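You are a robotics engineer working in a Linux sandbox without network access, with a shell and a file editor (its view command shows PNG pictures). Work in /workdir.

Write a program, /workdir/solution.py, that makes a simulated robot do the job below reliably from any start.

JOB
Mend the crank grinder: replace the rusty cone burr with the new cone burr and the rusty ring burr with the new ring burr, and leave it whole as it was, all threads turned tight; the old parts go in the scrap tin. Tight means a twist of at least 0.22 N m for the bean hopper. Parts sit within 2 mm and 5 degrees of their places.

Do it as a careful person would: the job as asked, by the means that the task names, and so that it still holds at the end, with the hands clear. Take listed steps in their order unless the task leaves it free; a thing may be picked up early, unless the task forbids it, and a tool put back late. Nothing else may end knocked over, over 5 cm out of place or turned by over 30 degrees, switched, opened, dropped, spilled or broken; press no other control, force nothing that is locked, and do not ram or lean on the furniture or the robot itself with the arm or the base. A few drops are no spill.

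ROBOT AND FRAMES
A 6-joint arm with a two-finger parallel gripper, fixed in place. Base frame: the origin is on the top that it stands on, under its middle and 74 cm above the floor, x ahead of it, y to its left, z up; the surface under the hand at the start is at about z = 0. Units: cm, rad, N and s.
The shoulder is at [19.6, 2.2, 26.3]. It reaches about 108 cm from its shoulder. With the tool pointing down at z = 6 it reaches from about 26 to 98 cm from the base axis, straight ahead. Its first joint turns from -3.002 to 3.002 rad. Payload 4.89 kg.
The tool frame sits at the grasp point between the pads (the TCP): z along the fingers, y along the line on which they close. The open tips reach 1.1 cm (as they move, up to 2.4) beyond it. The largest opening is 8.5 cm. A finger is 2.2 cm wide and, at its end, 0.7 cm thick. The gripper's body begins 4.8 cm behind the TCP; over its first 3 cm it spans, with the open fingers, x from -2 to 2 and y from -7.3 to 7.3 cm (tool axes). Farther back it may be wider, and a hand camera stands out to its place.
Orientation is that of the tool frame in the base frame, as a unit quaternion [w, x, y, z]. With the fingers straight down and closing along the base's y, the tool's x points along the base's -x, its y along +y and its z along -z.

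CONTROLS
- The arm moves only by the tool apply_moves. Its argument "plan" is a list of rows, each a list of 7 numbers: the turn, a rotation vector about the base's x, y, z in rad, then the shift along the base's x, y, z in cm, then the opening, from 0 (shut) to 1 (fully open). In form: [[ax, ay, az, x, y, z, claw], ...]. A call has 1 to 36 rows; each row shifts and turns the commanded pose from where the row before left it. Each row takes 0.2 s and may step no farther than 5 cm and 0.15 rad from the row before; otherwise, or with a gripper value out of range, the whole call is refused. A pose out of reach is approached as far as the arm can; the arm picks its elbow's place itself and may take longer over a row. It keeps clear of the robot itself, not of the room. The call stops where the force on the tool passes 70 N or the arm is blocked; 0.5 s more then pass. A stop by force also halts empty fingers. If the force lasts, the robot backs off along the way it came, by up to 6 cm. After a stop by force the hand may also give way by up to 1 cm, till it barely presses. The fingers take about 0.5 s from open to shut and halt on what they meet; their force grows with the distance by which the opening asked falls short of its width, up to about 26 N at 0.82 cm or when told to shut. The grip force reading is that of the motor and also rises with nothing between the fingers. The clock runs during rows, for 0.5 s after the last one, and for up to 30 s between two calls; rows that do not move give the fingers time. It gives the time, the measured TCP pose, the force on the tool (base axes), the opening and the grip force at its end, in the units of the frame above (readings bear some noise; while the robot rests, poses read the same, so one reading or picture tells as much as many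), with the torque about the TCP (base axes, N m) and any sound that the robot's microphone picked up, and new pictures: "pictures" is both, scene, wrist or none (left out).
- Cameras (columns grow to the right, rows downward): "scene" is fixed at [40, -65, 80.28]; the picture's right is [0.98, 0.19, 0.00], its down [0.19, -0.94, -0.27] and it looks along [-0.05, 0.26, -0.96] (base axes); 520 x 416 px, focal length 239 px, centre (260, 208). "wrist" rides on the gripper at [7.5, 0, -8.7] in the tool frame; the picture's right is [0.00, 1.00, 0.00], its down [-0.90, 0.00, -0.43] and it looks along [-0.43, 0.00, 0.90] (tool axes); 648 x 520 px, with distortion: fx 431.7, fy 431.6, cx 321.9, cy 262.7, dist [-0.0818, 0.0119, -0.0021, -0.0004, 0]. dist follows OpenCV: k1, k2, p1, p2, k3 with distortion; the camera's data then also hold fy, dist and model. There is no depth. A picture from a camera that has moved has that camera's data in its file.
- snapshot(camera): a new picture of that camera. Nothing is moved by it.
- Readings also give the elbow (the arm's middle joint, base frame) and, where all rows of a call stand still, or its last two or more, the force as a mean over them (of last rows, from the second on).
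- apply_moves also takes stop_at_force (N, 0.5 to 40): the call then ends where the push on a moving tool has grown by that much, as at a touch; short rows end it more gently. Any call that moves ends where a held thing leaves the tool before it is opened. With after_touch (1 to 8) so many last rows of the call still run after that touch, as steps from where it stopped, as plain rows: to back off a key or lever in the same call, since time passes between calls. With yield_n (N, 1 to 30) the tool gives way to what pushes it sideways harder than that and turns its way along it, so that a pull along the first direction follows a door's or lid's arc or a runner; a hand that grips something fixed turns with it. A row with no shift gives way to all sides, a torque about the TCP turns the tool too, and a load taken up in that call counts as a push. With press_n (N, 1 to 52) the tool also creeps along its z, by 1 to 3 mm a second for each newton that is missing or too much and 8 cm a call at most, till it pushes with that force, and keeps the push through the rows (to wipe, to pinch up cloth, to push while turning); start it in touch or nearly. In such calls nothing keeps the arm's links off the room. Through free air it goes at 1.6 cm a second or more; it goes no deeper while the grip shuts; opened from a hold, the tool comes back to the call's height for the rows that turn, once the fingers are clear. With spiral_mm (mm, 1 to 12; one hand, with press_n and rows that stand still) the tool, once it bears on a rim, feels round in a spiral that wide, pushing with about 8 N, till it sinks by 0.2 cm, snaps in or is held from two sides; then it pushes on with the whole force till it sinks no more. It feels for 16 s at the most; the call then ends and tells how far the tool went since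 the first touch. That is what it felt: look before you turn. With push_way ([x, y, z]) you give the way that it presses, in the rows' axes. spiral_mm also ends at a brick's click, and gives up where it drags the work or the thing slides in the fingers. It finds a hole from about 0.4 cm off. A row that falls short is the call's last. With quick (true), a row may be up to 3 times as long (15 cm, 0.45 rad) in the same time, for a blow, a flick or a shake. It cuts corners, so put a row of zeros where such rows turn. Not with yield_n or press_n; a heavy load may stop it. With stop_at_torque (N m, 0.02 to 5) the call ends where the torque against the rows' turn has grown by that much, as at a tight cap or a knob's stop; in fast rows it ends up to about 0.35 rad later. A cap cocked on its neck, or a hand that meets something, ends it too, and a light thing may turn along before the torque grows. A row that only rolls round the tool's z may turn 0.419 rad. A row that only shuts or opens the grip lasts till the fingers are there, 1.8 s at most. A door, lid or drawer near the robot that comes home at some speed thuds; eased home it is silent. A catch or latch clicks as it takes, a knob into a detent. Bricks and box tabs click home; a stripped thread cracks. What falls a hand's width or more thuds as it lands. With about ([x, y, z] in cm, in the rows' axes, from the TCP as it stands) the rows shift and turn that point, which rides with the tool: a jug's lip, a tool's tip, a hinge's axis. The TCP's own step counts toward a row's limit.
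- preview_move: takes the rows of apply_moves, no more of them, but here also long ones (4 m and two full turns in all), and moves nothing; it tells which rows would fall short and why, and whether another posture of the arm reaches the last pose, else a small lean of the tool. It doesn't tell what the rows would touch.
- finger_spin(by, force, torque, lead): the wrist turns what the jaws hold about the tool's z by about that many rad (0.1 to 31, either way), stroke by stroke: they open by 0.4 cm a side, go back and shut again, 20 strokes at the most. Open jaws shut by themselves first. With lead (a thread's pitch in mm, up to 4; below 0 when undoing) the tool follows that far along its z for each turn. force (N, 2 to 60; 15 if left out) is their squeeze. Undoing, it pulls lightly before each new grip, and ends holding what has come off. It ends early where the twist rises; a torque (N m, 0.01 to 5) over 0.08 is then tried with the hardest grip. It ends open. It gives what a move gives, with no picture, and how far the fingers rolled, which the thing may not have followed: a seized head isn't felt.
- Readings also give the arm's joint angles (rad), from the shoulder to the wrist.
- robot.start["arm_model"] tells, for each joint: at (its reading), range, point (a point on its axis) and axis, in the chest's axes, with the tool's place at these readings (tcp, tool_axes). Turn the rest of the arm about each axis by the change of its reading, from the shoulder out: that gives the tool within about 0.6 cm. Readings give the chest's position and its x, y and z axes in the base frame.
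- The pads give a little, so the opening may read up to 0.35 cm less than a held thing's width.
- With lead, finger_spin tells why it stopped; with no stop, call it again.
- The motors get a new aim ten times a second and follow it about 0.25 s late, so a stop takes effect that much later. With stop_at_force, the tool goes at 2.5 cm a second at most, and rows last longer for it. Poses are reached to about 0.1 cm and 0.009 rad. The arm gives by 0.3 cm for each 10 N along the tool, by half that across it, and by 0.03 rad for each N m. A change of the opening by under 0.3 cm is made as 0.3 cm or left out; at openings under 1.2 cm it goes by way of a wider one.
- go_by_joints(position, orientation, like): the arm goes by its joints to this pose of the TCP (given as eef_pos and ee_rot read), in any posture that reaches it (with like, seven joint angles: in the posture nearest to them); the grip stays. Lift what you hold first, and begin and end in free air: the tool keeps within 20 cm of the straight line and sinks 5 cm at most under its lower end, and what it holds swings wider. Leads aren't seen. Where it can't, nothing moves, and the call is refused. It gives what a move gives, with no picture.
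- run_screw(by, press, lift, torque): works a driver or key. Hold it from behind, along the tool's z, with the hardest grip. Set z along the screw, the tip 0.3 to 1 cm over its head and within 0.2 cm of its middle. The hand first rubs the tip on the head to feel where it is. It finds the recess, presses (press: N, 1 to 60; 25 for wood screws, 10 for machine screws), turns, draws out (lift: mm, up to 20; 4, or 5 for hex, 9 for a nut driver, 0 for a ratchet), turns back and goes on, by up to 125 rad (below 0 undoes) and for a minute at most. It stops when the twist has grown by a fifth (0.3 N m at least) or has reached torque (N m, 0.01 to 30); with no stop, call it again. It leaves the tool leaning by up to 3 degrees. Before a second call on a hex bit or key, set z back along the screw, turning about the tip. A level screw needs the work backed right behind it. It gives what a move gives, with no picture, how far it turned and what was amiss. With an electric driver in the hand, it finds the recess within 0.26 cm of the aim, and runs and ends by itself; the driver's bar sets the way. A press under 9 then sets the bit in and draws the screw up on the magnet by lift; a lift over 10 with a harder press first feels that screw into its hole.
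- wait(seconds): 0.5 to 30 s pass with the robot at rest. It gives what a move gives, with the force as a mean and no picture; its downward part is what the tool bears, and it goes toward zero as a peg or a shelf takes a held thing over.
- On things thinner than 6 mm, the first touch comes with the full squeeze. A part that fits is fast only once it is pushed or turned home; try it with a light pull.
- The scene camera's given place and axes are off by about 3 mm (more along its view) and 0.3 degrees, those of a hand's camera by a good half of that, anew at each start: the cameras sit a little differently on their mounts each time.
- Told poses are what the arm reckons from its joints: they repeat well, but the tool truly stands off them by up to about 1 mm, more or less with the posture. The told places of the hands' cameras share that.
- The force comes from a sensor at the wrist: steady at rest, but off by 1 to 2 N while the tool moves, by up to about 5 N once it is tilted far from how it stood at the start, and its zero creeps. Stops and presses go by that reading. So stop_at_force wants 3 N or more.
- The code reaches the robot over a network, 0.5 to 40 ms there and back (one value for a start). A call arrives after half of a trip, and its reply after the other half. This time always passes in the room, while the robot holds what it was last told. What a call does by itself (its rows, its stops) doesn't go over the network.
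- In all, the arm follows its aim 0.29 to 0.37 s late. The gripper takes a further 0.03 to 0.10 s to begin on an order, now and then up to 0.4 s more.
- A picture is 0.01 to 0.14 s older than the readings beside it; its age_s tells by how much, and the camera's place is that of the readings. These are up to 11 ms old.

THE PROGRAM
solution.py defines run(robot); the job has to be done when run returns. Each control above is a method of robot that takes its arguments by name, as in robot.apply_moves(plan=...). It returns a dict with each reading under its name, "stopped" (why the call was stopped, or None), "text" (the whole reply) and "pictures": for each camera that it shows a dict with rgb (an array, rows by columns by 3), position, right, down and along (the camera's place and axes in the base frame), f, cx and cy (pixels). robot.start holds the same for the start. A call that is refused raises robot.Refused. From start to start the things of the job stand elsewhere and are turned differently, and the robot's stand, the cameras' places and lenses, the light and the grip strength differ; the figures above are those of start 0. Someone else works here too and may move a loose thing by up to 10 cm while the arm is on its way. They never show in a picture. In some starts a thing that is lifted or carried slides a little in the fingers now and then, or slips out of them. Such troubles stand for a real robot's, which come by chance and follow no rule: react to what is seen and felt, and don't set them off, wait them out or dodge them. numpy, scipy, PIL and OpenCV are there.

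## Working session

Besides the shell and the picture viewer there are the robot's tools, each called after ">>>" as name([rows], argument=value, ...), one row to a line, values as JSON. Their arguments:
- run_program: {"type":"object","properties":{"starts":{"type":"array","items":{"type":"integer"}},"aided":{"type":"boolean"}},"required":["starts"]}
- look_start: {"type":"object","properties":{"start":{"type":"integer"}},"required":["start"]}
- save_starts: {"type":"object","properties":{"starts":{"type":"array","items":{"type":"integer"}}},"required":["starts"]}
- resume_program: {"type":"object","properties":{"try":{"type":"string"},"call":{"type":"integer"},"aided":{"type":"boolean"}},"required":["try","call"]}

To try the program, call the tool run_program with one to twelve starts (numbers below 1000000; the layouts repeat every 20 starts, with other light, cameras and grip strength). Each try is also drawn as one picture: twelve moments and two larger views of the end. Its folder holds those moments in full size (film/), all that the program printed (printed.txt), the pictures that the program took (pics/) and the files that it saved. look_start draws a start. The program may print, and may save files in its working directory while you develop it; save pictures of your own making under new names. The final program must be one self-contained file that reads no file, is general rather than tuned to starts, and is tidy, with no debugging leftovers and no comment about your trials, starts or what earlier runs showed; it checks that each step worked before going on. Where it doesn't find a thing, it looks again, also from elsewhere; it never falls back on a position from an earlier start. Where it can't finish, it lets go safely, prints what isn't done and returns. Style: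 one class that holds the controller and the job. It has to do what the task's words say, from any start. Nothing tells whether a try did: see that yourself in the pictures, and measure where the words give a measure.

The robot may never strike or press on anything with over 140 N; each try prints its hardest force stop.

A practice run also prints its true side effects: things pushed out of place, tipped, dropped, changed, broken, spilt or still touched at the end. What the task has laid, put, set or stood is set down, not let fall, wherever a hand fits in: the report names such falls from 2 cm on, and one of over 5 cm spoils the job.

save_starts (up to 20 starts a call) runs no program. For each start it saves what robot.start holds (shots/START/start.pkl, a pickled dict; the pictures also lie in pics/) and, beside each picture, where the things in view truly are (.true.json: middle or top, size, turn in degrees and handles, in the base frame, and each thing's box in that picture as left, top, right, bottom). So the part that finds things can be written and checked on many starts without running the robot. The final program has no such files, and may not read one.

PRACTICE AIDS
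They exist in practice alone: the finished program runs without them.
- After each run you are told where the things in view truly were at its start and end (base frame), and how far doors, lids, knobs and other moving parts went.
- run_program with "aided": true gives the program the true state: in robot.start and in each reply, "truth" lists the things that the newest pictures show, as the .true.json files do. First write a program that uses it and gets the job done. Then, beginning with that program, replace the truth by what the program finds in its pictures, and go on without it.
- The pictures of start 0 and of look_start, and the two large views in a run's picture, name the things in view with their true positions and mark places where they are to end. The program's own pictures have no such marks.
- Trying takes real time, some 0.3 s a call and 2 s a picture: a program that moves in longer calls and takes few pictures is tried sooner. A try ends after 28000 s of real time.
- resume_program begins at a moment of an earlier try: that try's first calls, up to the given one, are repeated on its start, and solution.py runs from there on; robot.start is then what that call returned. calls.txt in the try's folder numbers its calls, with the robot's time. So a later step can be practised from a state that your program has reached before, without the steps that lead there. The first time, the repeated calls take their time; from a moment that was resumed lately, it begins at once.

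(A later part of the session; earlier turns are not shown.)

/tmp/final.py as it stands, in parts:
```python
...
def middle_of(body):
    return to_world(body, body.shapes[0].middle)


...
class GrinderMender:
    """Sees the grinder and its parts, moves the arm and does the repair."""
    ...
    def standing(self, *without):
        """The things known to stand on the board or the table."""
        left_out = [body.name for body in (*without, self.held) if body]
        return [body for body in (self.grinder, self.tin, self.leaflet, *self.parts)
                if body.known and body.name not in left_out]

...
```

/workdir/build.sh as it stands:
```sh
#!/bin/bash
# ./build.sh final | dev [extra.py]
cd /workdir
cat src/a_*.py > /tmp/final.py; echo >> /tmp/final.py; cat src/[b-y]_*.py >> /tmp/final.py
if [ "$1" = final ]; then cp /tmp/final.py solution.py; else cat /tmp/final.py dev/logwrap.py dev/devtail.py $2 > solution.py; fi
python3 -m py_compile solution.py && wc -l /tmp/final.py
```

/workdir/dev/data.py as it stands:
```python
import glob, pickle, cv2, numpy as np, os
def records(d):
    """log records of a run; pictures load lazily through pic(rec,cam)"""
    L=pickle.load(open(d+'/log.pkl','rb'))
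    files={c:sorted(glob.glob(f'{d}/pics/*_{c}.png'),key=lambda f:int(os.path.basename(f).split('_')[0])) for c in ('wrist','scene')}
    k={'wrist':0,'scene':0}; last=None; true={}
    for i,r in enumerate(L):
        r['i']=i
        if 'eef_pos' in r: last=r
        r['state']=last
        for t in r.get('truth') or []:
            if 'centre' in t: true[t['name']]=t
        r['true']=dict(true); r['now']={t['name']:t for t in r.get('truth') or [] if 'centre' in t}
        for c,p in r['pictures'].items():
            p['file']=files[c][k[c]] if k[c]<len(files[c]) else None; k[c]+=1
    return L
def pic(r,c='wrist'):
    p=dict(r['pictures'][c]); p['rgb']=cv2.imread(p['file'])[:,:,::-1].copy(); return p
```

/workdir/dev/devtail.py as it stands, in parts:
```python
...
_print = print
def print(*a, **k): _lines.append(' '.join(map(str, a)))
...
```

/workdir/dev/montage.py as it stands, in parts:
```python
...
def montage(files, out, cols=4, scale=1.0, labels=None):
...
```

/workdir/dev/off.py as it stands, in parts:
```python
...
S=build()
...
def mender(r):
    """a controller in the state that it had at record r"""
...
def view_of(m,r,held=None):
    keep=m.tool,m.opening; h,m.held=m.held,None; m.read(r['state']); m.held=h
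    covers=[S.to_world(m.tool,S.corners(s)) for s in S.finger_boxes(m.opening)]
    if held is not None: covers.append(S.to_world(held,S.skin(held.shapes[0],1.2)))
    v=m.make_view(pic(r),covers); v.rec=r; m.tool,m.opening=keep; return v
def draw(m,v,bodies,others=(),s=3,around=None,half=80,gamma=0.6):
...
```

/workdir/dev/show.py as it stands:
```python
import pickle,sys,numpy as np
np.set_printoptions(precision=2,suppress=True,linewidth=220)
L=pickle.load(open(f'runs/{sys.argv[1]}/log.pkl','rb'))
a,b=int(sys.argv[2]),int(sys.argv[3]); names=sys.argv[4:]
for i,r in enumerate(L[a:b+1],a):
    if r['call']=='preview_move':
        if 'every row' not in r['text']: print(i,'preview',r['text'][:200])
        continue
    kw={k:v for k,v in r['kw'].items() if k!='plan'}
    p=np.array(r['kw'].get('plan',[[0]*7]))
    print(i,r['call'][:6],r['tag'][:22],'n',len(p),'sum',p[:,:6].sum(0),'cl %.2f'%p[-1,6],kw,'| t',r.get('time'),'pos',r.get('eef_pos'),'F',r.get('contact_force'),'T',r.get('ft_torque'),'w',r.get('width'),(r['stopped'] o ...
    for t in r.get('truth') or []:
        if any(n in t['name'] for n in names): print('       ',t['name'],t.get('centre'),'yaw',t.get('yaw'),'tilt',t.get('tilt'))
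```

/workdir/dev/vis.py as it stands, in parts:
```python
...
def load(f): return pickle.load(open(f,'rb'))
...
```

```bash
cd /workdir && python3 dev/show.py 033_start58 34 103 'hopper' 'crank grinder' | grep -v "inspect:\|advance" | cut -c1-300 | head -90; ./py - <<'E'
import pickle
L=pickle.load(open(f'runs/033_start58/log.pkl','rb'))
for i,r in enumerate(L[:110]):
    if r['call']=='finger_spin': print(i,r['kw'],r['text'][:700].replace('\n',' | '))
E
```

```text
34 apply_ pick_up:bean hopper n 1 sum [0. 0. 0. 0. 0. 0.] cl 0.00 {} | t 63.7 pos [31.43, -51.96, 19.41] F [-3.2, 1.3, 1.1] T [0.15, -0.07, 0.01] w 5.93  []
        bean hopper [31.5, -52.0, 17.7] yaw 135.0 tilt 0
        crank grinder [30.4, -53.0, 8.2] yaw 135.0 tilt 0
35 finger spin: n 1 sum [0 0 0 0 0 0] cl 0.00 {'by': -31, 'force': 30, 'lead': -3} | t 131.1 pos [31.45, -51.92, 20.23] F [0.1, -0.8, 0.1] T [0.11, 0.01, -0.01] w 7.33  []
        bean hopper [31.5, -51.9, 18.5] yaw -46.0 tilt 0
        crank grinder [30.4, -53.0, 8.3] yaw 135.0 tilt 0
36 finger spin: n 1 sum [0 0 0 0 0 0] cl 0.00 {'by': -15.292, 'force': 30, 'lead': -3} | t 162.3 pos [31.49, -51.87, 21.04] F [0.3, -1.2, -1.4] T [0.18, 0.04, 0.0] w 5.97 it has come off its thread and is still held []
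        bean hopper [31.5, -51.9, 19.2] yaw -46.0 tilt 0
        crank grinder [30.4, -53.0, 8.3] yaw 135.0 tilt 0
37 apply_ pick_up:bean hopper n 3 sum [-0.   -0.    0.   -0.04 -0.    5.02] cl 0.00 {} | t 163.5 pos [31.48, -51.86, 26.13] F [-0.3, -0.8, -1.0] T [0.11, -0.04, -0.01] w 5.97  []
        bean hopper [31.5, -51.9, 24.2] yaw -46.0 tilt 0
        crank grinder [30.4, -53.0, 8.3] yaw 135.0 tilt 0
38 apply_ pick_up:bean hopper n 6 sum [0. 0. 0. 0. 0. 0.] cl 0.00 {} | t 166.0 pos [31.49, -51.86, 26.13] F [-0.2, -0.8, -0.2] T [0.11, -0.03, -0.01] w 0.0  []
        bean hopper [31.5, -51.9, 18.7] yaw -46.0 tilt 0
        crank grinder [30.4, -53.0, 8.3] yaw 135.0 tilt 0
39 apply_ pick_up:bean hopper n 1 sum [0. 0. 0. 0. 0. 0.] cl 0.00 {} | t 166.8 pos [31.49, -51.87, 26.13] F [-0.4, -0.6, -0.4] T [0.09, -0.07, -0.02] w 0.0  []
        bean hopper [31.5, -51.9, 18.7] yaw -46.0 tilt 0
        crank grinder [30.4, -53.0, 8.3] yaw 135.0 tilt 0
40 apply_  n 1 sum [0. 0. 0. 0. 0. 0.] cl 1.00 {} | t 168.3 pos [31.49, -51.87, 26.13] F [-0.4, -0.6, -0.3] T [0.08, -0.07, 0.0] w 8.5  []
        bean hopper [31.5, -51.9, 18.7] yaw -46.0 tilt 0
        crank grinder [30.4, -53.0, 8.3] yaw 135.0 tilt 0
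42 apply_  n 1 sum [0.   0.   0.   0.   0.   2.06] cl 1.00 {} | t 169.3 pos [31.49, -51.84, 28.21] F [-0.2, -1.2, -1.1] T [0.18, -0.03, 0.0] w 8.5  []
        bean hopper [31.5, -51.9, 18.7] yaw -46.0 tilt 0
        crank grinder [30.4, -53.0, 8.3] yaw 135.0 tilt 0
43 apply_  n 21 sum [ 0.01  0.01 -2.87  0.01  4.66 -0.01] cl 1.00 {} | t 174.1 pos [31.46, -47.23, 28.14] F [0.5, -1.5, 0.1] T [0.22, 0.05, 0.01] w 8.5  []
        bean hopper [31.5, -51.9, 18.7] yaw -46.0 tilt 0
        crank grinder [30.4, -53.0, 8.3] yaw 135.0 tilt 0
44 apply_  n 1 sum [0. 0. 0. 0. 0. 0.] cl 1.00 {'pictures': 'wrist'} | t 175.0 pos [31.47, -47.23, 28.12] F [0.2, -1.6, 0.2] T [0.24, 0.01, 0.01] w 8.5  []
        bean hopper [31.5, -51.9, 18.7] yaw -46.0 tilt 0
        crank grinder [30.4, -53.0, 8.3] yaw 135.0 tilt 0
46 apply_  n 15 sum [ 0.    0.    1.96 -4.33 -6.48  0.03] cl 1.00 {} | t 178.8 pos [27.13, -53.76, 28.16] F [0.2, -0.9, -0.8] T [0.16, 0.03, 0.0] w 8.5  []
        bean hopper [31.5, -51.9, 18.7] yaw -46.0 tilt 0
        crank grinder [30.4, -53.0, 8.3] yaw 135.0 tilt 0
47 apply_  n 1 sum [0. 0. 0. 0. 0. 0.] cl 1.00 {'pictures': 'wrist'} | t 179.7 pos [27.14, -53.75, 28.17] F [0.0, -0.9, -0.4] T [0.14, 0.0, 0.0] w 8.5  []
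        bean hopper [31.5, -51.9, 18.7] yaw -46.0 tilt 0
        crank grinder [30.4, -53.0, 8.3] yaw 135.0 tilt 0
49 apply_  n 29 sum [-0.    0.   -3.93  8.7   0.03  0.01] cl 1.00 {} | t 186.3 pos [35.85, -53.7, 28.1] F [0.3, -0.8, -0.7] T [0.1, 0.03, 0.0] w 8.5  []
        bean hopper [31.5, -51.9, 18.7] yaw -46.0 tilt 0
        crank grinder [30.4, -53.0, 8.3] yaw 135.0 tilt 0
50 apply_  n 1 sum [0. 0. 0. 0. 0. 0.] cl 1.00 {'pictures': 'wrist'} | t 187.2 pos [35.84, -53.71, 28.11] F [-0.1, -0.7, -0.9] T [0.09, -0.02, 0.0] w 8.5  []
        bean hopper [31.5, -51.9, 18.7] yaw -46.0 tilt 0
        crank grinder [30.4, -53.0, 8.3] yaw 135.0 tilt 0
        bean hopper [31.5, -51.9, 18.7] yaw -46.0 tilt 0
        crank grinder [30.4, -53.0, 8.3] yaw 135.0 tilt 0
        bean hopper [31.5, -51.9, 18.7] yaw -46.0 tilt 0
        crank grinder [30.4, -53.0, 8.3] yaw 135.0 tilt 0
        bean hopper [31.5, -51.9, 18.7] yaw -46.0 tilt 0
        crank grinder [30.4, -53.0, 8.3] yaw 135.0 tilt 0
        bean hopper [31.5, -51.9, 18.7] yaw -46.0 tilt 0
        crank grinder [30.4, -53.0, 8.3] yaw 135.0 tilt 0
        bean hopper [31.5, -51.9, 18.7] yaw -46.0 tilt 0
        crank grinder [30.4, -53.0, 8.3] yaw 135.0 tilt 0
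59 apply_ pick_up:bean hopper n 13 sum [ 0.   -0.   -1.7   0.61  0.23  0.  ] cl 1.00 {} | t 204.2 pos [31.5, -51.84, 32.54] F [-0.4, -0.6, 0.0] T [0.09, -0.06, 0.0] w 8.5  []
        bean hopper [31.5, -51.9, 18.7] yaw -46.0 tilt 0
        crank grinder [30.4, -53.0, 8.3] yaw 135.0 tilt 0
60 apply_ pick_up:bean hopper n 2 sum [ 0.   -0.    0.    0.01 -0.02 -5.55] cl 1.00 {} | t 205.3 pos [31.5, -51.88, 26.97] F [0.2, -0.6, -0.1] T [0.09, 0.03, 0.02] w 8.5  []
        bean hopper [31.5, -51.9, 18.7] yaw -46.0 tilt 0
        crank grinder [30.4, -53.0, 8.3] yaw 135.0 tilt 0
61 apply_ pick_up:bean hopper n 1 sum [0. 0. 0. 0. 0. 0.] cl 0.98 {} | t 206.1 pos [31.5, -51.88, 27.01] F [0.1, -0.6, 0.2] T [0.08, 0.01, 0.02] w 8.5  []
        bean hopper [31.5, -51.9, 18.7] yaw -46.0 tilt 0
        crank grinder [30.4, -53.0, 8.3] yaw 135.0 tilt 0
62 apply_ pick_up:bean hopper n 1 sum [0. 0. 0. 0. 0. 0.] cl 0.98 {'pictures': 'wrist'} | t 206.9 pos [31.5, -51.88, 27.01] F [-0.1, -0.4, -0.1] T [0.06, -0.02, 0.03] w 8.5  []
        bean hopper [31.5, -51.9, 18.7] yaw -46.0 tilt 0
        crank grinder [30.4, -53.0, 8.3] yaw 135.0 tilt 0
63 apply_ pick_up:bean hopper n 1 sum [ 0.   -0.    0.    0.   -0.01 -1.01] cl 0.98 {} | t 207.9 pos [31.52, -51.9, 26.01] F [0.0, -1.2, -0.1] T [0.18, -0.02, 0.03] w 8.5  []
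        bean hopper [31.5, -51.9, 18.7] yaw -46.0 tilt 0
        crank grinder [30.4, -53.0, 8.3] yaw 135.0 tilt 0
64 apply_ pick_up:bean hopper n 12 sum [ 0.   -0.   -0.   -0.01  0.   -5.71] cl 0.98 {'stop_at_force': 7} | t 211.0 pos [31.52, -51.87, 20.22] F [0.1, -0.4, -0.6] T [0.07, -0.01, 0.01] w 8.5  []
        bean hopper [31.5, -51.9, 18.7] yaw -46.0 tilt 0
        crank grinder [30.4, -53.0, 8.3] yaw 135.0 tilt 0
65 apply_ pick_up:bean hopper n 1 sum [0. 0. 0. 0. 0. 0.] cl 0.00 {} | t 212.9 pos [31.45, -51.89, 20.29] F [-4.6, -0.4, 2.6] T [0.09, 0.29, 0.03] w 5.93  []
        bean hopper [31.5, -51.9, 18.7] yaw -47.0 tilt 0
        crank grinder [30.4, -53.0, 8.3] yaw 135.0 tilt 0
66 finger spin: n 1 sum [0 0 0 0 0 0] cl 0.00 {'by': -31, 'force': 30, 'lead': -3} | t 250.2 pos [31.58, -52.09, 20.48] F [-0.5, -0.6, 0.1] T [0.08, -0.09, 0.0] w 7.33 it turns too hard, or the strokes slip, at about 0.97 N m []
        bean hopper [31.4, -51.8, 18.7] yaw -44.0 tilt 0
        crank grinder [30.4, -52.9, 8.3] yaw 136.0 tilt 0
67 apply_  n 3 sum [ 0.   -0.   -0.   -0.02 -0.    5.  ] cl 0.86 {} | t 251.5 pos [31.5, -52.06, 25.52] F [0.0, -0.2, -0.4] T [0.03, -0.02, -0.01] w 7.33  []
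        bean hopper [31.4, -51.8, 18.7] yaw -44.0 tilt 0
        crank grinder [30.4, -52.9, 8.3] yaw 136.0 tilt 0
        bean hopper [31.4, -51.8, 18.7] yaw -44.0 tilt 0
        crank grinder [30.4, -52.9, 8.3] yaw 136.0 tilt 0
        bean hopper [31.4, -51.8, 18.7] yaw -44.0 tilt 0
        crank grinder [30.4, -52.9, 8.3] yaw 136.0 tilt 0
        bean hopper [31.4, -51.8, 18.7] yaw -44.0 tilt 0
        crank grinder [30.4, -52.9, 8.3] yaw 136.0 tilt 0
        bean hopper [31.4, -51.8, 18.7] yaw -44.0 tilt 0
        crank grinder [30.4, -52.9, 8.3] yaw 136.0 tilt 0
        bean hopper [31.4, -51.8, 18.7] yaw -44.0 tilt 0
        crank grinder [30.4, -52.9, 8.3] yaw 136.0 tilt 0
        bean hopper [31.4, -51.8, 18.7] yaw -44.0 tilt 0
35 {'by': -31, 'force': 30, 'lead': -3} time: 131.1 | eef_pos: [31.45, -51.92, 20.23] | ee_rot: [-0.003, -0.606, 0.795, 0.005] | contact_force: [0.1, -0.8, 0.1] | mean force: [0.21, -0.76, -0.1] | ft_torque: [0.11, 0.01, -0.01] | width: 7.33 | grip_force: 0.1 | joint angles: [-1.346, 0.335, 0.0, 1.829, 2.157, 1.58, -2.648] | elbow: [9.79, -13.5, 66.42] | chest position: [0.01, 0.0, 26.31] | chest axes: [[1.0, 0.0, 0.0], [0.0, 1.0, 0.0], [0.0, 0.0, 1.0]] | fingers rolled: -15.708 | strokes: 6
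36 {'by': -15.292, 'force': 30, 'lead': -3} time: 162.3 | eef_pos: [31.49, -51.87, 21.04] | ee_rot: [0.003, -0.605, 0.796, -0.002] | contact_force: [0.3, -1.2, -1.4] | ft_torque: [0.18, 0.04, 0.0] | width: 5.97 | grip_force: 27.7 | joint angles: [-1.351, 0.319, 0.0, 1.831, 2.15, 1.564, -2.651] | elbow: [9.62, -12.79, 66.7] | chest position: [0.01, 0.0, 26.31] | chest axes: [[1.0, 0.0, 0.0], [0.0, 1.0, 0.0], [0.0, 0.0, 1.0]] | fingers rolled: -6.283 | strokes: 3 | stopped: it has come off its thread and is still held
66 {'by': -31, 'force': 30, 'lead': -3} time: 250.2 | eef_pos: [31.58, -52.09, 20.48] | ee_rot: [0.002, 0.425, 0.905, 0.001] | contact_force: [-0.5, -0.6, 0.1] | mean force: [-0.36, -0.57, -0.06] | ft_torque: [0.08, -0.09, 0.0] | width: 7.33 | grip_force: 0.1 | joint angles: [-1.349, 0.332, 0.0, 1.831, 2.164, 1.567, -0.469] | elbow: [9.7, -13.32, 66.5] | chest position: [0.01, 0.0, 26.31] | chest axes: [[1.0, 0.0, 0.0], [0.0, 1.0, 0.0], [0.0, 0.0, 1.0]] | fingers rolled: -2.915 | strokes: 5 | stopped: it turns too hard, or the strokes slip, at about 0.97 N m
84 {'by': -31, 'force': 30, 'lead': -3} time: 307.6 | eef_pos: [31.31, -51.46, 20.68] | ee_rot: [0.003, 0.551, 0.835, -0.004] | contact_force: [0.4, -0.6, 0.2] | mean force: [0.61, -1.17, -0.31] | ft_torque: [0.1, 0.05, 0.0] | width: 7.33 | grip_force: 0.0 | joint angles: [-1.349, 0.311, 0.0, 1.854, 2.176, 1.573, -0.183] | elbow: [9.47, -12.5, 66.81] | chest position: [0.01, 0.0, 26.31] | chest axes: [[1.0, 0.0, 0.0], [0.0, 1.0, 0.0], [0.0, 0.0, 1.0]] | fingers rolled: -3.7 | strokes: 5 | stopped: it turns too hard, or the strokes slip, at about 0.93 N m
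102 {'by': -31, 'force': 30, 'lead': -3} time: 403.4 | eef_pos: [32.3, -49.28, 22.56] | ee_rot: [0.0, 0.327, 0.945, 0.002] | contact_force: [-0.1, -1.0, -0.6] | mean force: [0.11, -1.03, -0.35] | ft_torque: [0.13, -0.02, 0.03] | width: 0.0 | grip_force: 20.6 | joint angles: [-1.325, 0.258, 0.0, 1.866, 2.122, 1.569, -0.658] | elbow: [9.3, -10.41, 67.4] | chest position: [0.01, 0.0, 26.31] | chest axes: [[1.0, 0.0, 0.0], [0.0, 1.0, 0.0], [0.0, 0.0, 1.0]] | fingers rolled: -6.894 | strokes: 4 | stopped: the grip shut on nothing
```

```bash
cd /workdir && cut -c1-200 runs/033_start40/trace.txt | sed -n '38,75p'; python3 dev/show.py 033_start40 290 304 'new cone'  | cut -c1-330
```

```text
  [218 t427 c1.4] search:rusty ring 1 tilts reach 13: 0.55 at G[10.1 -2.8  2.6] err [-0.38  0.42 -0.93] tilt 4/38 yaw -34.0
  [225 t442 c0.3] search:rusty ring 1 tilts reach 4: 0.52 at G[10.1 -2.9  2.5] err [-0.52  0.32 -1.  ] tilt 4/38 yaw -34.0
  [225 t442 c3.2] search:rusty ring 19 tilts reach 4: 0.85 at G[10.7 -2.8  3.5] err [-0.   -0.01 -0.02] tilt 38/38 yaw -34.0
  [225 t442 c3.8] inspect:rusty ring True 0.85 G[10.7 -2.8  3.5] z 2.30 err [-0.   -0.01 -0.02] tilt 38/38 yaw -34.0
  [234 t460 c1.0] pick_up:rusty ring w 4.29 grip [-2.32 -0.    2.3 ] skew 70.2 lean 32 roll 0.0
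  [239 t466 c0.0] measure_grip:rusty ring 0.81 grip [-2.41  0.02  2.32] skew 69.6 err [ 0.09  0.09 -0.06] tilt 89/90 yaw 90.0
  [242 t470 c0.0] lower:rusty ring above 0.47 z 4.03 err [ 0.01  0.06 -0.06] tilt 90/91 yaw 94.0
  [252 t481 c0.3] search:rusty ring 1 tilts reach 4: 0.23 at G[15.6 -3.5  3. ] err [-0.24 -0.09 -0.7 ] tilt 3/90 yaw 96.0
  [252 t481 c3.1] search:rusty ring 19 tilts reach 4: 0.72 at G[15.6 -3.3  3.5] err [-0.08 -0.02 -0.19] tilt 90/90 yaw 96.0
  [252 t481 c3.8] inspect:rusty ring True 0.72 G[15.6 -3.3  3.5] z 3.50 err [-0.08 -0.02 -0.19] tilt 90/90 yaw 96.0
  [259 t494 c0.9] inspect:rusty cone True 0.87 G[-0.3  0.1 15.3] z 13.61 err [ 0.02 -0.01  0.01] tilt 0/0 yaw -47.0 | grinder err [ 0.01 -0.   -0.05] tilt 0/0 yaw -47.0 off [-0.01  0.01]
  [268 t506 c0.4] pick_up:rusty cone w 1.60 grip [-0.01 -0.    4.28] skew 0.1 lean 0 roll -0.4
  [272 t511 c0.0] measure_grip:rusty cone 0.68 grip [-0.   -0.02  4.35] skew 0.1 err [ 0.03 -0.   -0.06] tilt 0/0 yaw -77.0
  [275 t515 c0.0] lower:rusty cone above 0.04 z 1.43 err [-0.05 -0.01 -0.07] tilt 0/0 yaw -78.0
  [285 t527 c0.4] inspect:rusty cone True 0.71 G[19.5  1.   3.2] z 1.49 err [-0.08 -0.   -0.01] tilt 0/0 yaw -78.0
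  [292 t537 c0.4] inspect:new cone True 0.66 G[-0.6 -9.9  2.8] z 1.14 err [-0.09  0.02  0.04] tilt 0/0 yaw 102.0
  DROP new cone burr at G [-0.6 -9.9  4.1]
Trying again to fit the new cone burr: it slipped out of the fingers.
Trying again to fit the new cone burr: stopped in row 3: the held thing left the tool; the commanded pose is now the measured one.
  [316 t565 c1.1] search:new cone 1 tilts reach 13: 0.65 at G[-0.7 -9.9  2.8] err [-0.06  0.04 -0.03] tilt 0/0 yaw 100.0
  [324 t576 c0.4] inspect:new cone True 0.65 G[-0.7 -9.9  2.8] z 1.11 err [-0.05  0.04  0.01] tilt 0/0 yaw 100.0
  [333 t588 c0.7] pick_up:new cone w 1.60 grip [-0.07  0.    4.28] skew 0.1 lean 0 roll -1.1
  [337 t593 c0.1] measure_grip:new cone 0.60 grip [-0.21  0.04  4.79] skew 6.0 err [ 0.14  0.21 -0.45] tilt 6/0 yaw 130.0
Trying again to fit the new cone burr: the new cone burr has shifted in the fingers.
  [342 t599 c0.1] measure_grip:new cone 0.55 grip [-0.22  0.03  4.82] skew 6.3 err [ 0.37  0.07 -0.43] tilt 0/6 yaw 85.0
  [345 t604 c0.0] lower:new cone above -0.35 z 0.75 err [ 0.38  0.05 -0.45] tilt 0/6 yaw 85.0
  [355 t618 c0.3] inspect:new cone True 0.68 G[-16.1  12.3   2.8] z 1.06 err [-0.04  0.01 -0.04] tilt 0/0 yaw 85.0
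  [364 t629 c0.3] pick_up:new cone w 1.57 grip [-0.04  0.    4.32] skew 0.3 lean 0 roll -0.0
  [368 t634 c0.0] measure_grip:new cone 0.57 grip [0.01 0.01 4.29] skew 0.1 err [-0.02  0.05 -0.04] tilt 0/0 yaw 100.0
  [371 t639 c0.0] lower:new cone above -0.33 z 15.07 err [-0.08  0.06 -0.03] tilt 0/1 yaw 101.0
  [372 t643 c0.0] turn:new cone -1.47 True row 17: roll 0.054 z 14.19 Tz 0.02 err [ 0.02  0.1  -0.01] tilt 0/0 yaw 65.0
  [373 t645 c0.0] turn:new cone 0.17 False row - roll -0.116 z 14.22 Tz 0.0 err [ 0.01  0.1  -0.08] tilt 0/0 yaw 75.0
  [384 t659 c0.8] inspect:new cone True 0.76 G[-0.3  0.1 15.3] z 13.64 err [0.01 0.06 0.04] tilt 0/0 yaw 75.0 | grinder err [ 0.01 -0.04 -0.05] tilt 0/0 yaw -47.0 off [-0.    0.01]
  [391 t671 c0.4] inspect:new ring True 0.81 G[-23.5   2.2   2.5] z 1.04 err [-0.03  0.06 -0.06] tilt 0/0 yaw -154.0
  [400 t682 c0.3] pick_up:new ring w 4.29 grip [-0.05 -0.    3.74] skew 0.1 lean 0 roll -0.4
  [404 t687 c0.0] measure_grip:new ring 0.65 grip [-0.04  0.02  3.73] skew 0.5 err [-0.01  0.07 -0.04] tilt 0/0 yaw -155.0
  [407 t693 c0.0] lower:new ring above -0.82 z 14.08 err [ 0.01  0.06 -0.12] tilt 0/0 yaw -154.0
  [408 t700 c0.0] turn:new ring -3.31 True row 32: roll 0.671 z 13.79 Tz 0.01 err [ 0.07  0.08 -0.11] tilt 0/0 yaw 132.0
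291 apply_ inspect:new cone burr n 20 sum [ 0.   -0.01 -2.75  1.06  0.67  0.  ] cl 1.00 {} | t 535.8 pos [46.29, -24.91, 16.65] F [0.1, 1.0, -0.1] T [-0.15, 0.01, 0.0] w 8.48  []
        new cone burr [46.0, -25.3, 2.8] yaw 102.0 tilt 0
292 apply_ inspect:new cone burr n 1 sum [0. 0. 0. 0. 0. 0.] cl 1.00 {'pictures': 'wrist'} | t 536.7 pos [46.29, -24.91, 16.66] F [0.0, 0.8, 0.1] T [-0.12, 0.01, -0.01] w 8.48  []
        new cone burr [46.0, -25.3, 2.8] yaw 102.0 tilt 0
294 apply_ pick_up:new cone burr n 4 sum [ 0.   -0.    0.53 -0.4  -0.4   0.  ] cl 1.00 {} | t 538.8 pos [45.92, -25.31, 16.67] F [0.2, 0.8, 0.0] T [-0.11, 0.05, 0.0] w 8.48  []
        new cone burr [46.0, -25.3, 2.8] yaw 102.0 tilt 0
295 apply_ pick_up:new cone burr n 3 sum [ 0.    0.    0.   -0.    0.01 -7.22] cl 1.00 {} | t 540.1 pos [45.92, -25.28, 9.39] F [0.0, 0.8, -0.1] T [-0.12, 0.03, 0.02] w 8.48  []
        new cone burr [46.0, -25.3, 2.8] yaw 102.0 tilt 0
296 apply_ pick_up:new cone burr n 1 sum [0. 0. 0. 0. 0. 0.] cl 0.47 {} | t 541.4 pos [45.92, -25.28, 9.41] F [-0.1, 1.2, -0.1] T [-0.16, 0.0, 0.01] w 4.03  []
        new cone burr [46.0, -25.3, 2.8] yaw 102.0 tilt 0
297 apply_ pick_up:new cone burr n 1 sum [0. 0. 0. 0. 0. 0.] cl 0.47 {'pictures': 'wrist'} | t 542.2 pos [45.92, -25.28, 9.41] F [0.1, 1.1, -0.2] T [-0.15, 0.02, 0.02] w 4.03  []
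        new cone burr [46.0, -25.3, 2.8] yaw 102.0 tilt 0
298 apply_ pick_up:new cone burr n 1 sum [-0.    0.   -0.    0.    0.01 -1.  ] cl 0.47 {} | t 543.1 pos [45.94, -25.3, 8.44] F [-0.3, 0.7, 0.0] T [-0.1, -0.02, 0.01] w 4.03  []
        new cone burr [46.0, -25.3, 2.8] yaw 102.0 tilt 0
299 apply_ pick_up:new cone burr n 7 sum [-0.    0.    0.   -0.01  0.01 -3.01] cl 0.47 {'stop_at_force': 7} | t 545.2 pos [45.91, -25.28, 5.36] F [0.1, 0.8, 0.1] T [-0.12, 0.03, 0.01] w 4.03  []
        new cone burr [46.0, -25.3, 2.8] yaw 102.0 tilt 0
300 apply_ pick_up:new cone burr n 1 sum [0. 0. 0. 0. 0. 0.] cl 0.00 {} | t 546.2 pos [45.9, -25.27, 5.38] F [-0.2, 0.9, 0.1] T [-0.12, 0.02, 0.01] w 1.6  []
        new cone burr [45.9, -25.3, 2.8] yaw 102.0 tilt 0
301 apply_ pick_up:new cone burr n 1 sum [ 0.    0.   -0.   -0.   -0.    1.33] cl 0.00 {} | t 547.1 pos [45.88, -25.26, 6.7] F [0.1, 0.4, -1.1] T [-0.06, 0.04, 0.0] w 1.6  []
        new cone burr [45.9, -25.3, 4.1] yaw 102.0 tilt 0
302 apply_ pick_up:new cone burr n 6 sum [0. 0. 0. 0. 0. 0.] cl 0.00 {} | t 548.5 pos [45.91, -25.27, 6.86] F [0.2, 1.6, 3.1] T [-0.13, 0.1, 0.01] w 0.0 stopped in row 3: the force on the tool passed its limit at 70 N (the  []
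        new cone burr [45.9, -25.3, 2.8] yaw 100.0 tilt 0
303 apply_ pick_up:new cone burr n 1 sum [0. 0. 0. 0. 0. 0.] cl 0.00 {} | t 549.4 pos [45.91, -25.27, 6.86] F [0.2, 1.5, 3.2] T [-0.12, 0.13, 0.01] w 0.0  []
        new cone burr [45.9, -25.3, 2.8] yaw 100.0 tilt 0
304 apply_  n 3 sum [ 0.    0.   -0.   -0.   -0.01  5.  ] cl 0.00 {} | t 550.4 pos [45.88, -25.26, 10.11] F [0.0, 0.9, -0.8] T [-0.13, 0.02, -0.01] w 0.0 stopped in row 3: the held thing left the tool; the commanded pose is  []
        new cone burr [45.9, -25.3, 2.8] yaw 100.0 tilt 0
```

```bash
cd /workdir && sed -n '50,72p' runs/033_start58/calls.txt | cut -c1-150; cat > dev/e11.py <<'E'


def run(robot):
    m = GrinderMender(robot); m.claw = 0.0
    def show(tag, r):
        t = {x['name']: x for x in (r.get('truth') or []) if 'centre' in x}
        _print(tag, r['eef_pos'], r['contact_force'], r['ft_torque'], r['width'], (r['stopped'] or '')[:90],
               [(n[:6], t[n]['centre'], t[n]['yaw'], t[n].get('tilt')) for n in ('bean hopper', 'crank grinder') if n in t])
    show('start', robot.start)
    for k in range(3):
        r = robot.apply_moves(plan=[[0, 0, 0, 0, 0, 0.15, 0]] * 4, stop_at_force=8, pictures='wrist'); show('pull', r)
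        if r['stopped']: break
E
./build.sh dev dev/e11.py
```

```text
50 187.2 s apply_moves
51 189.6 s preview_move
52 190.7 s apply_moves
53 194.3 s apply_moves
54 195.2 s apply_moves
55 195.4 s preview_move
56 199.0 s apply_moves
57 199.9 s apply_moves
58 200.9 s preview_move
59 204.2 s apply_moves
60 205.3 s apply_moves
61 206.1 s apply_moves
62 206.9 s apply_moves
63 207.9 s apply_moves
64 211.0 s apply_moves
65 212.9 s apply_moves
66 250.2 s finger_spin
67 251.5 s apply_moves
68 252.6 s apply_moves
69 252.7 s preview_move
70 253.9 s apply_moves
71 254.8 s apply_moves
72 255.6 s apply_moves
1216 /tmp/final.py
```

>>> resume_program(try="033_start58", call=65, aided=true)

```text
start 58: the program ran to its end; ended at 214 s after 1 calls; force stops 0; side effects: grinder hopper is still touched; picture: runs/035_start58/film.png
truly, at the start (base frame, cm): new cone burr middle [40.3, -75.8, 2.8], turned 5.0 degrees; new ring burr middle [41.0, -46.0, 2.6], turned -109.0 degrees; bean hopper middle [31.5, -52.0, 17.8], turned 135.0 degrees; rusty cone burr middle [31.5, -52.0, 15.3], turned 135.0 degrees; rusty ring burr middle [31.5, -52.0, 15.1], turned 135.0 degrees; scrap tin top [21.2, -37.5, 1.5], turned 135.0 degrees; crank grinder middle [30.4, -53.0, 8.3], turned 135.0 degrees
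truly, at the end (base frame, cm): new cone burr middle [40.3, -75.8, 2.8], turned 5.0 degrees; new ring burr middle [41.0, -46.0, 2.6], turned -109.0 degrees; bean hopper middle [31.5, -51.9, 18.7], turned -46.0 degrees; rusty ring burr middle [31.5, -51.9, 15.1], turned 135.0 degrees; crank grinder middle [30.4, -53.0, 8.3], turned 135.0 degrees; grinder crank middle [22.3, -51.0, 8.1], turned to 0.0 degrees (shut 0.0, open 360.0); grinder repair board middle [30.8, -52.7, 0.6], turned 135.0 degrees; scrap tin middle [21.2, -37.5, 2.2], turned 135.0 degrees
truly, parts that move: grinder crank turns from 0 (shut) to 360 (open) degrees: 0 at the start, 0 to 0 on the way, 0 at the end
start [31.44, -51.89, 20.29] [-4.6, -0.4, 2.6] [0.09, 0.29, 0.03] 5.93  [('bean h', [31.5, -51.9, 18.7], -47.0, 0), ('crank ', [30.4, -53.0, 8.3], 135.0, 0)]
pull [31.46, -51.87, 20.3] [-0.1, -0.8, 0.0] [0.13, -0.02, 0.01] 5.93 stopped in row 4: the force on the tool changed by as much as was asked; the commanded pos [('bean h', [31.5, -51.9, 18.7], -46.0, 0), ('crank ', [30.4, -53.0, 8.3], 135.0, 0)]
```

```bash
cd /workdir && cat > dev/e11.py <<'E'


def run(robot):
    m = GrinderMender(robot); m.claw = 0.0
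    def show(tag, r):
        t = {x['name']: x for x in (r.get('truth') or []) if 'centre' in x}
        _print(tag, r['eef_pos'], r['contact_force'], r['ft_torque'], r['width'], (r['stopped'] or '')[:70], r.get('fingers rolled'),
               [(n[:6], t[n]['centre'], t[n]['yaw'], t[n].get('tilt')) for n in ('bean hopper', 'crank grinder') if n in t])
    show('start', robot.start)
    for k in range(3):
        r = robot.apply_moves(plan=[[0, 0, 0.02, 0, 0, 0, 0]] * 5, stop_at_torque=0.3, pictures='wrist'); show('undo', r)
        if r['stopped']: break
    for k in range(5):
        r = robot.apply_moves(plan=[[0, 0, -0.04, 0, 0, 0, 0]] * 5, stop_at_torque=0.3, pictures='wrist'); show('do', r)
        if r['stopped']: break
    r = robot.finger_spin(by=-6, force=30, lead=-3, torque=0.3); show('spin', r)
    r = robot.snapshot(camera='wrist'); _print([(t['name'], t.get('centre'), t.get('yaw')) for t in r['truth'] if t['name'] in ('bean hopper', 'crank grinder')])
E
./build.sh dev dev/e11.py
```

```text
1216 /tmp/final.py
```

>>> resume_program(try="033_start58", call=65, aided=true)

```text
start 58: the program ran to its end; ended at 232 s after 8 calls; force stops 0; side effects: grinder hopper is still touched; picture: runs/036_start58/film.png
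truly, at the start (base frame, cm): new cone burr middle [40.3, -75.8, 2.8], turned 5.0 degrees; new ring burr middle [41.0, -46.0, 2.6], turned -109.0 degrees; bean hopper middle [31.5, -52.0, 17.8], turned 135.0 degrees; rusty cone burr middle [31.5, -52.0, 15.3], turned 135.0 degrees; rusty ring burr middle [31.5, -52.0, 15.1], turned 135.0 degrees; scrap tin top [21.2, -37.5, 1.5], turned 135.0 degrees; crank grinder middle [30.4, -53.0, 8.3], turned 135.0 degrees
truly, at the end (base frame, cm): new cone burr middle [40.3, -75.8, 2.8], turned 5.0 degrees; new ring burr middle [41.0, -46.0, 2.6], turned -109.0 degrees; bean hopper middle [31.5, -51.9, 19.3], turned 98.0 degrees; scrap tin top [21.2, -37.5, 1.5], turned 135.0 degrees; crank grinder middle [30.4, -53.0, 8.3], turned 135.0 degrees; grinder crank middle [22.3, -51.0, 8.1], turned to 0.0 degrees (shut 0.0, open 360.0); grinder repair board middle [30.8, -52.7, 0.6], turned 135.0 degrees; scrap tin middle [21.2, -37.5, 2.2], turned 135.0 degrees
truly, parts that move: grinder crank turns from 0 (shut) to 360 (open) degrees: 0 at the start, 0 to 0 on the way, 0 at the end
start [31.44, -51.89, 20.29] [-4.6, -0.4, 2.6] [0.09, 0.29, 0.03] 5.93  None [('bean h', [31.5, -51.9, 18.7], -47.0, 0), ('crank ', [30.4, -53.0, 8.3], 135.0, 0)]
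undo [31.43, -51.87, 20.29] [-1.1, -0.2, 0.7] [0.2, 0.0, 0.05] 5.93 stopped in row 4: the torque grew by the amount asked; the commanded p None [('bean h', [31.5, -51.9, 18.7], -45.0, 0), ('crank ', [30.4, -53.0, 8.3], 135.0, 0)]
do [31.44, -51.87, 20.28] [-0.2, -0.6, 0.2] [0.09, -0.03, 0.04] 5.93  None [('bean h', [31.5, -51.9, 18.6], -57.0, 0), ('crank ', [30.4, -53.0, 8.3], 135.0, 0)]
do [31.44, -51.87, 20.27] [-0.3, -0.2, -0.7] [0.03, -0.05, 0.05] 5.93  None [('bean h', [31.5, -51.9, 18.6], -68.0, 0), ('crank ', [30.4, -53.0, 8.3], 135.0, 0)]
do [31.45, -51.88, 20.26] [0.1, -0.9, -0.3] [0.13, 0.03, 0.05] 5.93  None [('bean h', [31.5, -51.9, 18.6], -80.0, 0), ('crank ', [30.4, -53.0, 8.3], 135.0, 0)]
do [31.45, -51.88, 20.25] [0.7, -1.0, -0.3] [0.14, 0.08, 0.03] 5.93  None [('bean h', [31.5, -51.9, 18.6], -91.0, 0), ('crank ', [30.4, -53.0, 8.3], 135.0, 0)]
do [31.46, -51.88, 20.24] [0.0, -0.6, -0.7] [0.07, 0.0, 0.04] 5.93  None [('bean h', [31.5, -51.9, 18.6], -102.0, 0), ('crank ', [30.4, -53.0, 8.3], 135.0, 0)]
spin [31.47, -51.91, 20.89] [0.3, -1.0, -1.1] [0.14, 0.03, 0.0] 5.93 it has come off its thread and is still held -3.491 [('bean h', [31.5, -51.9, 19.3], 98.0, 0), ('crank ', [30.4, -53.0, 8.3], 135.0, 0)]
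[('bean hopper', [31.5, -51.9, 19.3], 98.0), ('crank grinder', [30.4, -53.0, 8.3], 135.0)]
```

```bash
cd /workdir && cat dev/montage.py; grep -n "hopper" runs/033_start59/trace.txt | cut -c1-190 | sed -n '1,40p'; ./py - <<'E'
from off import *
ims=[]
def add(run,i,name='hopper',half=110):
    L=records('runs/'+run)
    k=[r for r in L[:i+1] if 'wrist' in r['pictures']][-2:]
    m=mender(L[i+1]); part=getattr(m,name)
    for r in k:
        v=view_of(m,r); ims.append(draw(m,v,[part],m.standing(part),s=2,around=S.middle_of(part),half=half))
add('033_start58',111); add('033_start58',275); add('033_start58',154); add('033_start42',86)
add('033_start40',186); add('033_start40',139)
montage(ims,4) if True else 0
E
```

```text
import sys, cv2, numpy as np
def montage(files, out, cols=4, scale=1.0, labels=None):
    ims=[cv2.imread(f) if isinstance(f,str) else f for f in files]
    ims=[cv2.resize(i,None,fx=scale,fy=scale,interpolation=cv2.INTER_CUBIC if scale>1 else cv2.INTER_AREA) for i in ims]
    h=max(i.shape[0] for i in ims); w=max(i.shape[1] for i in ims)
    rows=(len(ims)+cols-1)//cols
    M=np.zeros((rows*h,cols*w,3),np.uint8)
    for k,i in enumerate(ims):
        i=i.copy()
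        cv2.putText(i,str(labels[k] if labels else k),(4,18),0,0.6,(0,255,255),2)
        M[k//cols*h:k//cols*h+i.shape[0],k%cols*w:k%cols*w+i.shape[1]]=i
    cv2.imwrite(out,M)
8:  [20 t40 c13.2] survey: mount [-0.03  0.08  0.35] [ 0.05 -0.03 -0.11] | grinder err [-0.06  0.09 -0.05] tilt 0/0 yaw -90.0 | scrap tin err [ 0.    0.06 -0.06] tilt 0/0 yaw -90.0 | bean ho
9:  [27 t57 c1.2] inspect:bean hopper True 0.87 G[ 0.  -0.  17.7] z 13.71 err [-0.06  0.07 -0.09] tilt 0/0 yaw -90.0 | grinder err [-0.07  0.1  -0.05] tilt 0/0 yaw -90.0 off [0.02 0.01]
11:  [38 t173 c0.3] pick_up:bean hopper w 5.92 grip [ 0.05 -0.    5.62] skew 0.2 lean 0 roll -2.7
12:  [42 t180 c0.1] measure_grip:bean hopper 0.76 grip [0.09 0.01 5.78] skew 0.4 err [-0.1   0.07 -0.06] tilt 0/0 yaw -30.0
13:  [45 t186 c0.0] lower:bean hopper above -0.04 z 1.06 err [-0.09  0.1  -0.04] tilt 0/0 yaw -30.0
14:  [55 t198 c0.4] inspect:bean hopper True 0.83 G[-18.    0.5   5.1] z 1.09 err [-0.06  0.1  -0.01] tilt 0/0 yaw -30.0
55:  [297 t554 c0.4] inspect:bean hopper True 0.85 G[-18.    0.5   5.1] z 1.07 err [-0.06  0.08 -0.03] tilt 0/0 yaw -30.0
56:  [306 t568 c0.4] pick_up:bean hopper w 5.92 grip [ 0.02 -0.    5.62] skew 0.1 lean 0 roll -0.4
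57:Trying again to screw the hopper on tight: it slipped out of the fingers.
58:  [322 t592 c1.9] search:bean hopper 1 tilts reach 13: 0.73 at G[-18.3 -11.4   5.1] err [-0.08  0.01 -0.02] tilt 0/180 yaw 156.0
59:  [329 t604 c0.4] inspect:bean hopper True 0.75 G[-18.4 -11.4   5.1] z 1.10 err [-0.06  0.03  0.  ] tilt 0/180 yaw 156.0
60:  [338 t619 c0.4] pick_up:bean hopper w 5.92 grip [0.04 0.   5.71] skew 0.2 lean 0 roll 0.2
61:  [342 t623 c0.2] measure_grip:bean hopper 0.48 grip [ 0.1  -0.01  6.46] skew 9.0 err [-0.26 -0.48 -0.39] tilt 9/180 yaw 143.0
62:Trying again to screw the hopper on tight: the bean hopper has shifted in the fingers.
63:  [347 t630 c0.1] measure_grip:bean hopper 0.64 grip [ 0.07 -0.01  6.12] skew 0.1 err [-0.05  0.09  0.04] tilt 9/172 yaw -164.0
64:Trying again to screw the hopper on tight: the bean hopper has shifted in the fingers.
65:  [352 t636 c0.0] measure_grip:bean hopper 0.58 grip [ 0.   -0.06  6.17] skew 0.2 err [-0.02  0.04 -0.06] tilt 0/180 yaw 128.0
66:  [355 t641 c0.0] lower:bean hopper above -0.04 z 14.96 err [-0.04  0.04 -0.04] tilt 0/180 yaw 128.0
67:  [356 t645 c0.2] bring_to_axis:bean hopper SPIRAL z 13.57 err [-0.09  0.07 -0.03] tilt 0/180 yaw 128.0 time: 645.2
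69:  [368 t786 c0.9] inspect:bean hopper True 0.74 G[-0.1 -0.1 17.6] z 13.56 err [-0.04  0.07 -0.04] tilt 0/180 yaw 152.0 | grinder err [-0.03  0.17 -0.05] tilt 0/0 yaw -91.0 off [-0.   -0.0
71:  [378 t812 c0.2] pick_up:bean hopper w 5.92 grip [ 0.04 -0.    5.77] skew 0.0 lean 0 roll -2.6
72:  [382 t816 c0.2] measure_grip:bean hopper 0.41 grip [0.16 0.01 5.69] skew 0.8 err [-0.01  0.04  0.2 ] tilt 1/180 yaw -70.0
73:  [385 t821 c0.0] lower:bean hopper above 0.23 z 15.23 err [-0.11 -0.02  0.23] tilt 0/179 yaw -70.0
74:  [386 t825 c0.3] bring_to_axis:bean hopper SPIRAL z 13.80 err [-0.06 -0.01  0.2 ] tilt 0/180 yaw -70.0 time: 825.0
76:  [399 t959 c1.0] inspect:bean hopper True 0.74 G[-0.  -0.  17.6] z 13.58 err [-0.07  0.04 -0.02] tilt 0/180 yaw -45.0 | grinder err [-0.01  0.03 -0.05] tilt 0/0 yaw -91.0 off [0.   0.04]
78:  [409 t981 c0.2] pick_up:bean hopper w 5.92 grip [ 0.02 -0.    5.63] skew 0.1 lean 0 roll -2.6
79:  [413 t988 c0.1] measure_grip:bean hopper 0.47 grip [ 0.05 -0.06  5.65] skew 0.1 err [-0.09 -0.05 -0.09] tilt 0/180 yaw 15.0
80:  [416 t995 c0.0] lower:bean hopper above -1.44 z 13.56 err [-0.12  0.04 -0.04] tilt 0/180 yaw 15.0
82:  [427 t1133 c1.2] inspect:bean hopper True 0.73 G[-0.  -0.  17.6] z 13.61 err [-0.09  0.02  0.01] tilt 0/180 yaw 38.0 | grinder err [ 0.    0.01 -0.05] tilt 0/0 yaw -91.0 off [0.   0.01]
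84:  [437 t1165 c0.2] pick_up:bean hopper w 5.88 grip [ 0.02 -0.    5.64] skew 0.4 lean 0 roll -2.6
85:  [441 t1170 c0.2] measure_grip:bean hopper 0.44 grip [0.09 0.02 5.64] skew 0.7 err [0.03 0.02 0.02] tilt 0/180 yaw -157.0
86:  [444 t1176 c0.0] lower:bean hopper above -1.39 z 13.61 err [0.03 0.05 0.01] tilt 0/180 yaw -157.0
88:  [455 t1306 c1.0] inspect:bean hopper True 0.71 G[-0.  -0.1 17.6] z 13.59 err [-0.03  0.03 -0.01] tilt 0/180 yaw -132.0 | grinder err [-0.1   0.02 -0.05] tilt 0/0 yaw -91.0 off [ 0.01 -0
90:  [465 t1339 c0.2] pick_up:bean hopper w 5.92 grip [ 0.03 -0.    5.61] skew 0.2 lean 0 roll -2.7
91:  [469 t1344 c0.2] measure_grip:bean hopper 0.62 grip [ 0.06 -0.    5.76] skew 0.2 err [-0.01  0.05 -0.04] tilt 0/180 yaw 34.0
92:  [472 t1351 c0.0] lower:bean hopper above -1.46 z 13.54 err [-0.01  0.03 -0.06] tilt 0/180 yaw 34.0
94:  [483 t1481 c1.0] inspect:bean hopper True 0.75 G[-0.1  0.  17.6] z 13.56 err [-0.04  0.09 -0.04] tilt 0/180 yaw 59.0 | grinder err [-0.04  0.07 -0.05] tilt 0/0 yaw -91.0 off [-0.01 -0. 
96:  [493 t1513 c0.2] pick_up:bean hopper w 5.92 grip [0.01 0.   5.61] skew 0.0 lean 1 roll -2.7
97:  [497 t1521 c0.2] measure_grip:bean hopper 0.47 grip [-0.08 -0.06  5.67] skew 0.4 err [-0.07  0.08 -0.05] tilt 1/179 yaw 134.0
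98:  [500 t1527 c0.0] lower:bean hopper above -1.44 z 13.56 err [-0.06  0.09 -0.04] tilt 0/180 yaw 134.0Traceback (most recent call last):
  File "<stdin>", line 11, in <module>
  File "/workdir/montage.py", line 12, in montage
    cv2.imwrite(out,M)
    ~~~~~~~~~~~^^^^^^^
cv2.error: OpenCV(4.12.0) :-1: error: (-5:Bad argument) in function 'imwrite'
> Overload resolution failed:
>  - Expected 'filename' to be a str or path-like object
>  - Expected 'filename' to be a str or path-like object
```

```bash
cd /workdir && cat > dev/pics1.py <<'E'
from off import *
ims=[]
def add(run,i,name='hopper',half=110,mark=True):
    L=records('runs/'+run)
    k=[r for r in L[:i+1] if 'wrist' in r['pictures']][-2:]
    m=mender(L[i+1]); part=getattr(m,name)
    for r in k:
        v=view_of(m,r); ims.append(draw(m,v,[part]*mark,m.standing(part),s=2,around=S.middle_of(part),half=half))
add('033_start58',111); add('033_start58',275); add('033_start58',154); add('033_start42',86)
add('033_start59',297,mark=False); add('033_start59',329,mark=False); add('033_start40',139,mark=False); add('033_start44',172,mark=False)
montage(ims,'view/a.png',4,0.8)
E
./py dev/pics1.py
```

```text
(no output)
```

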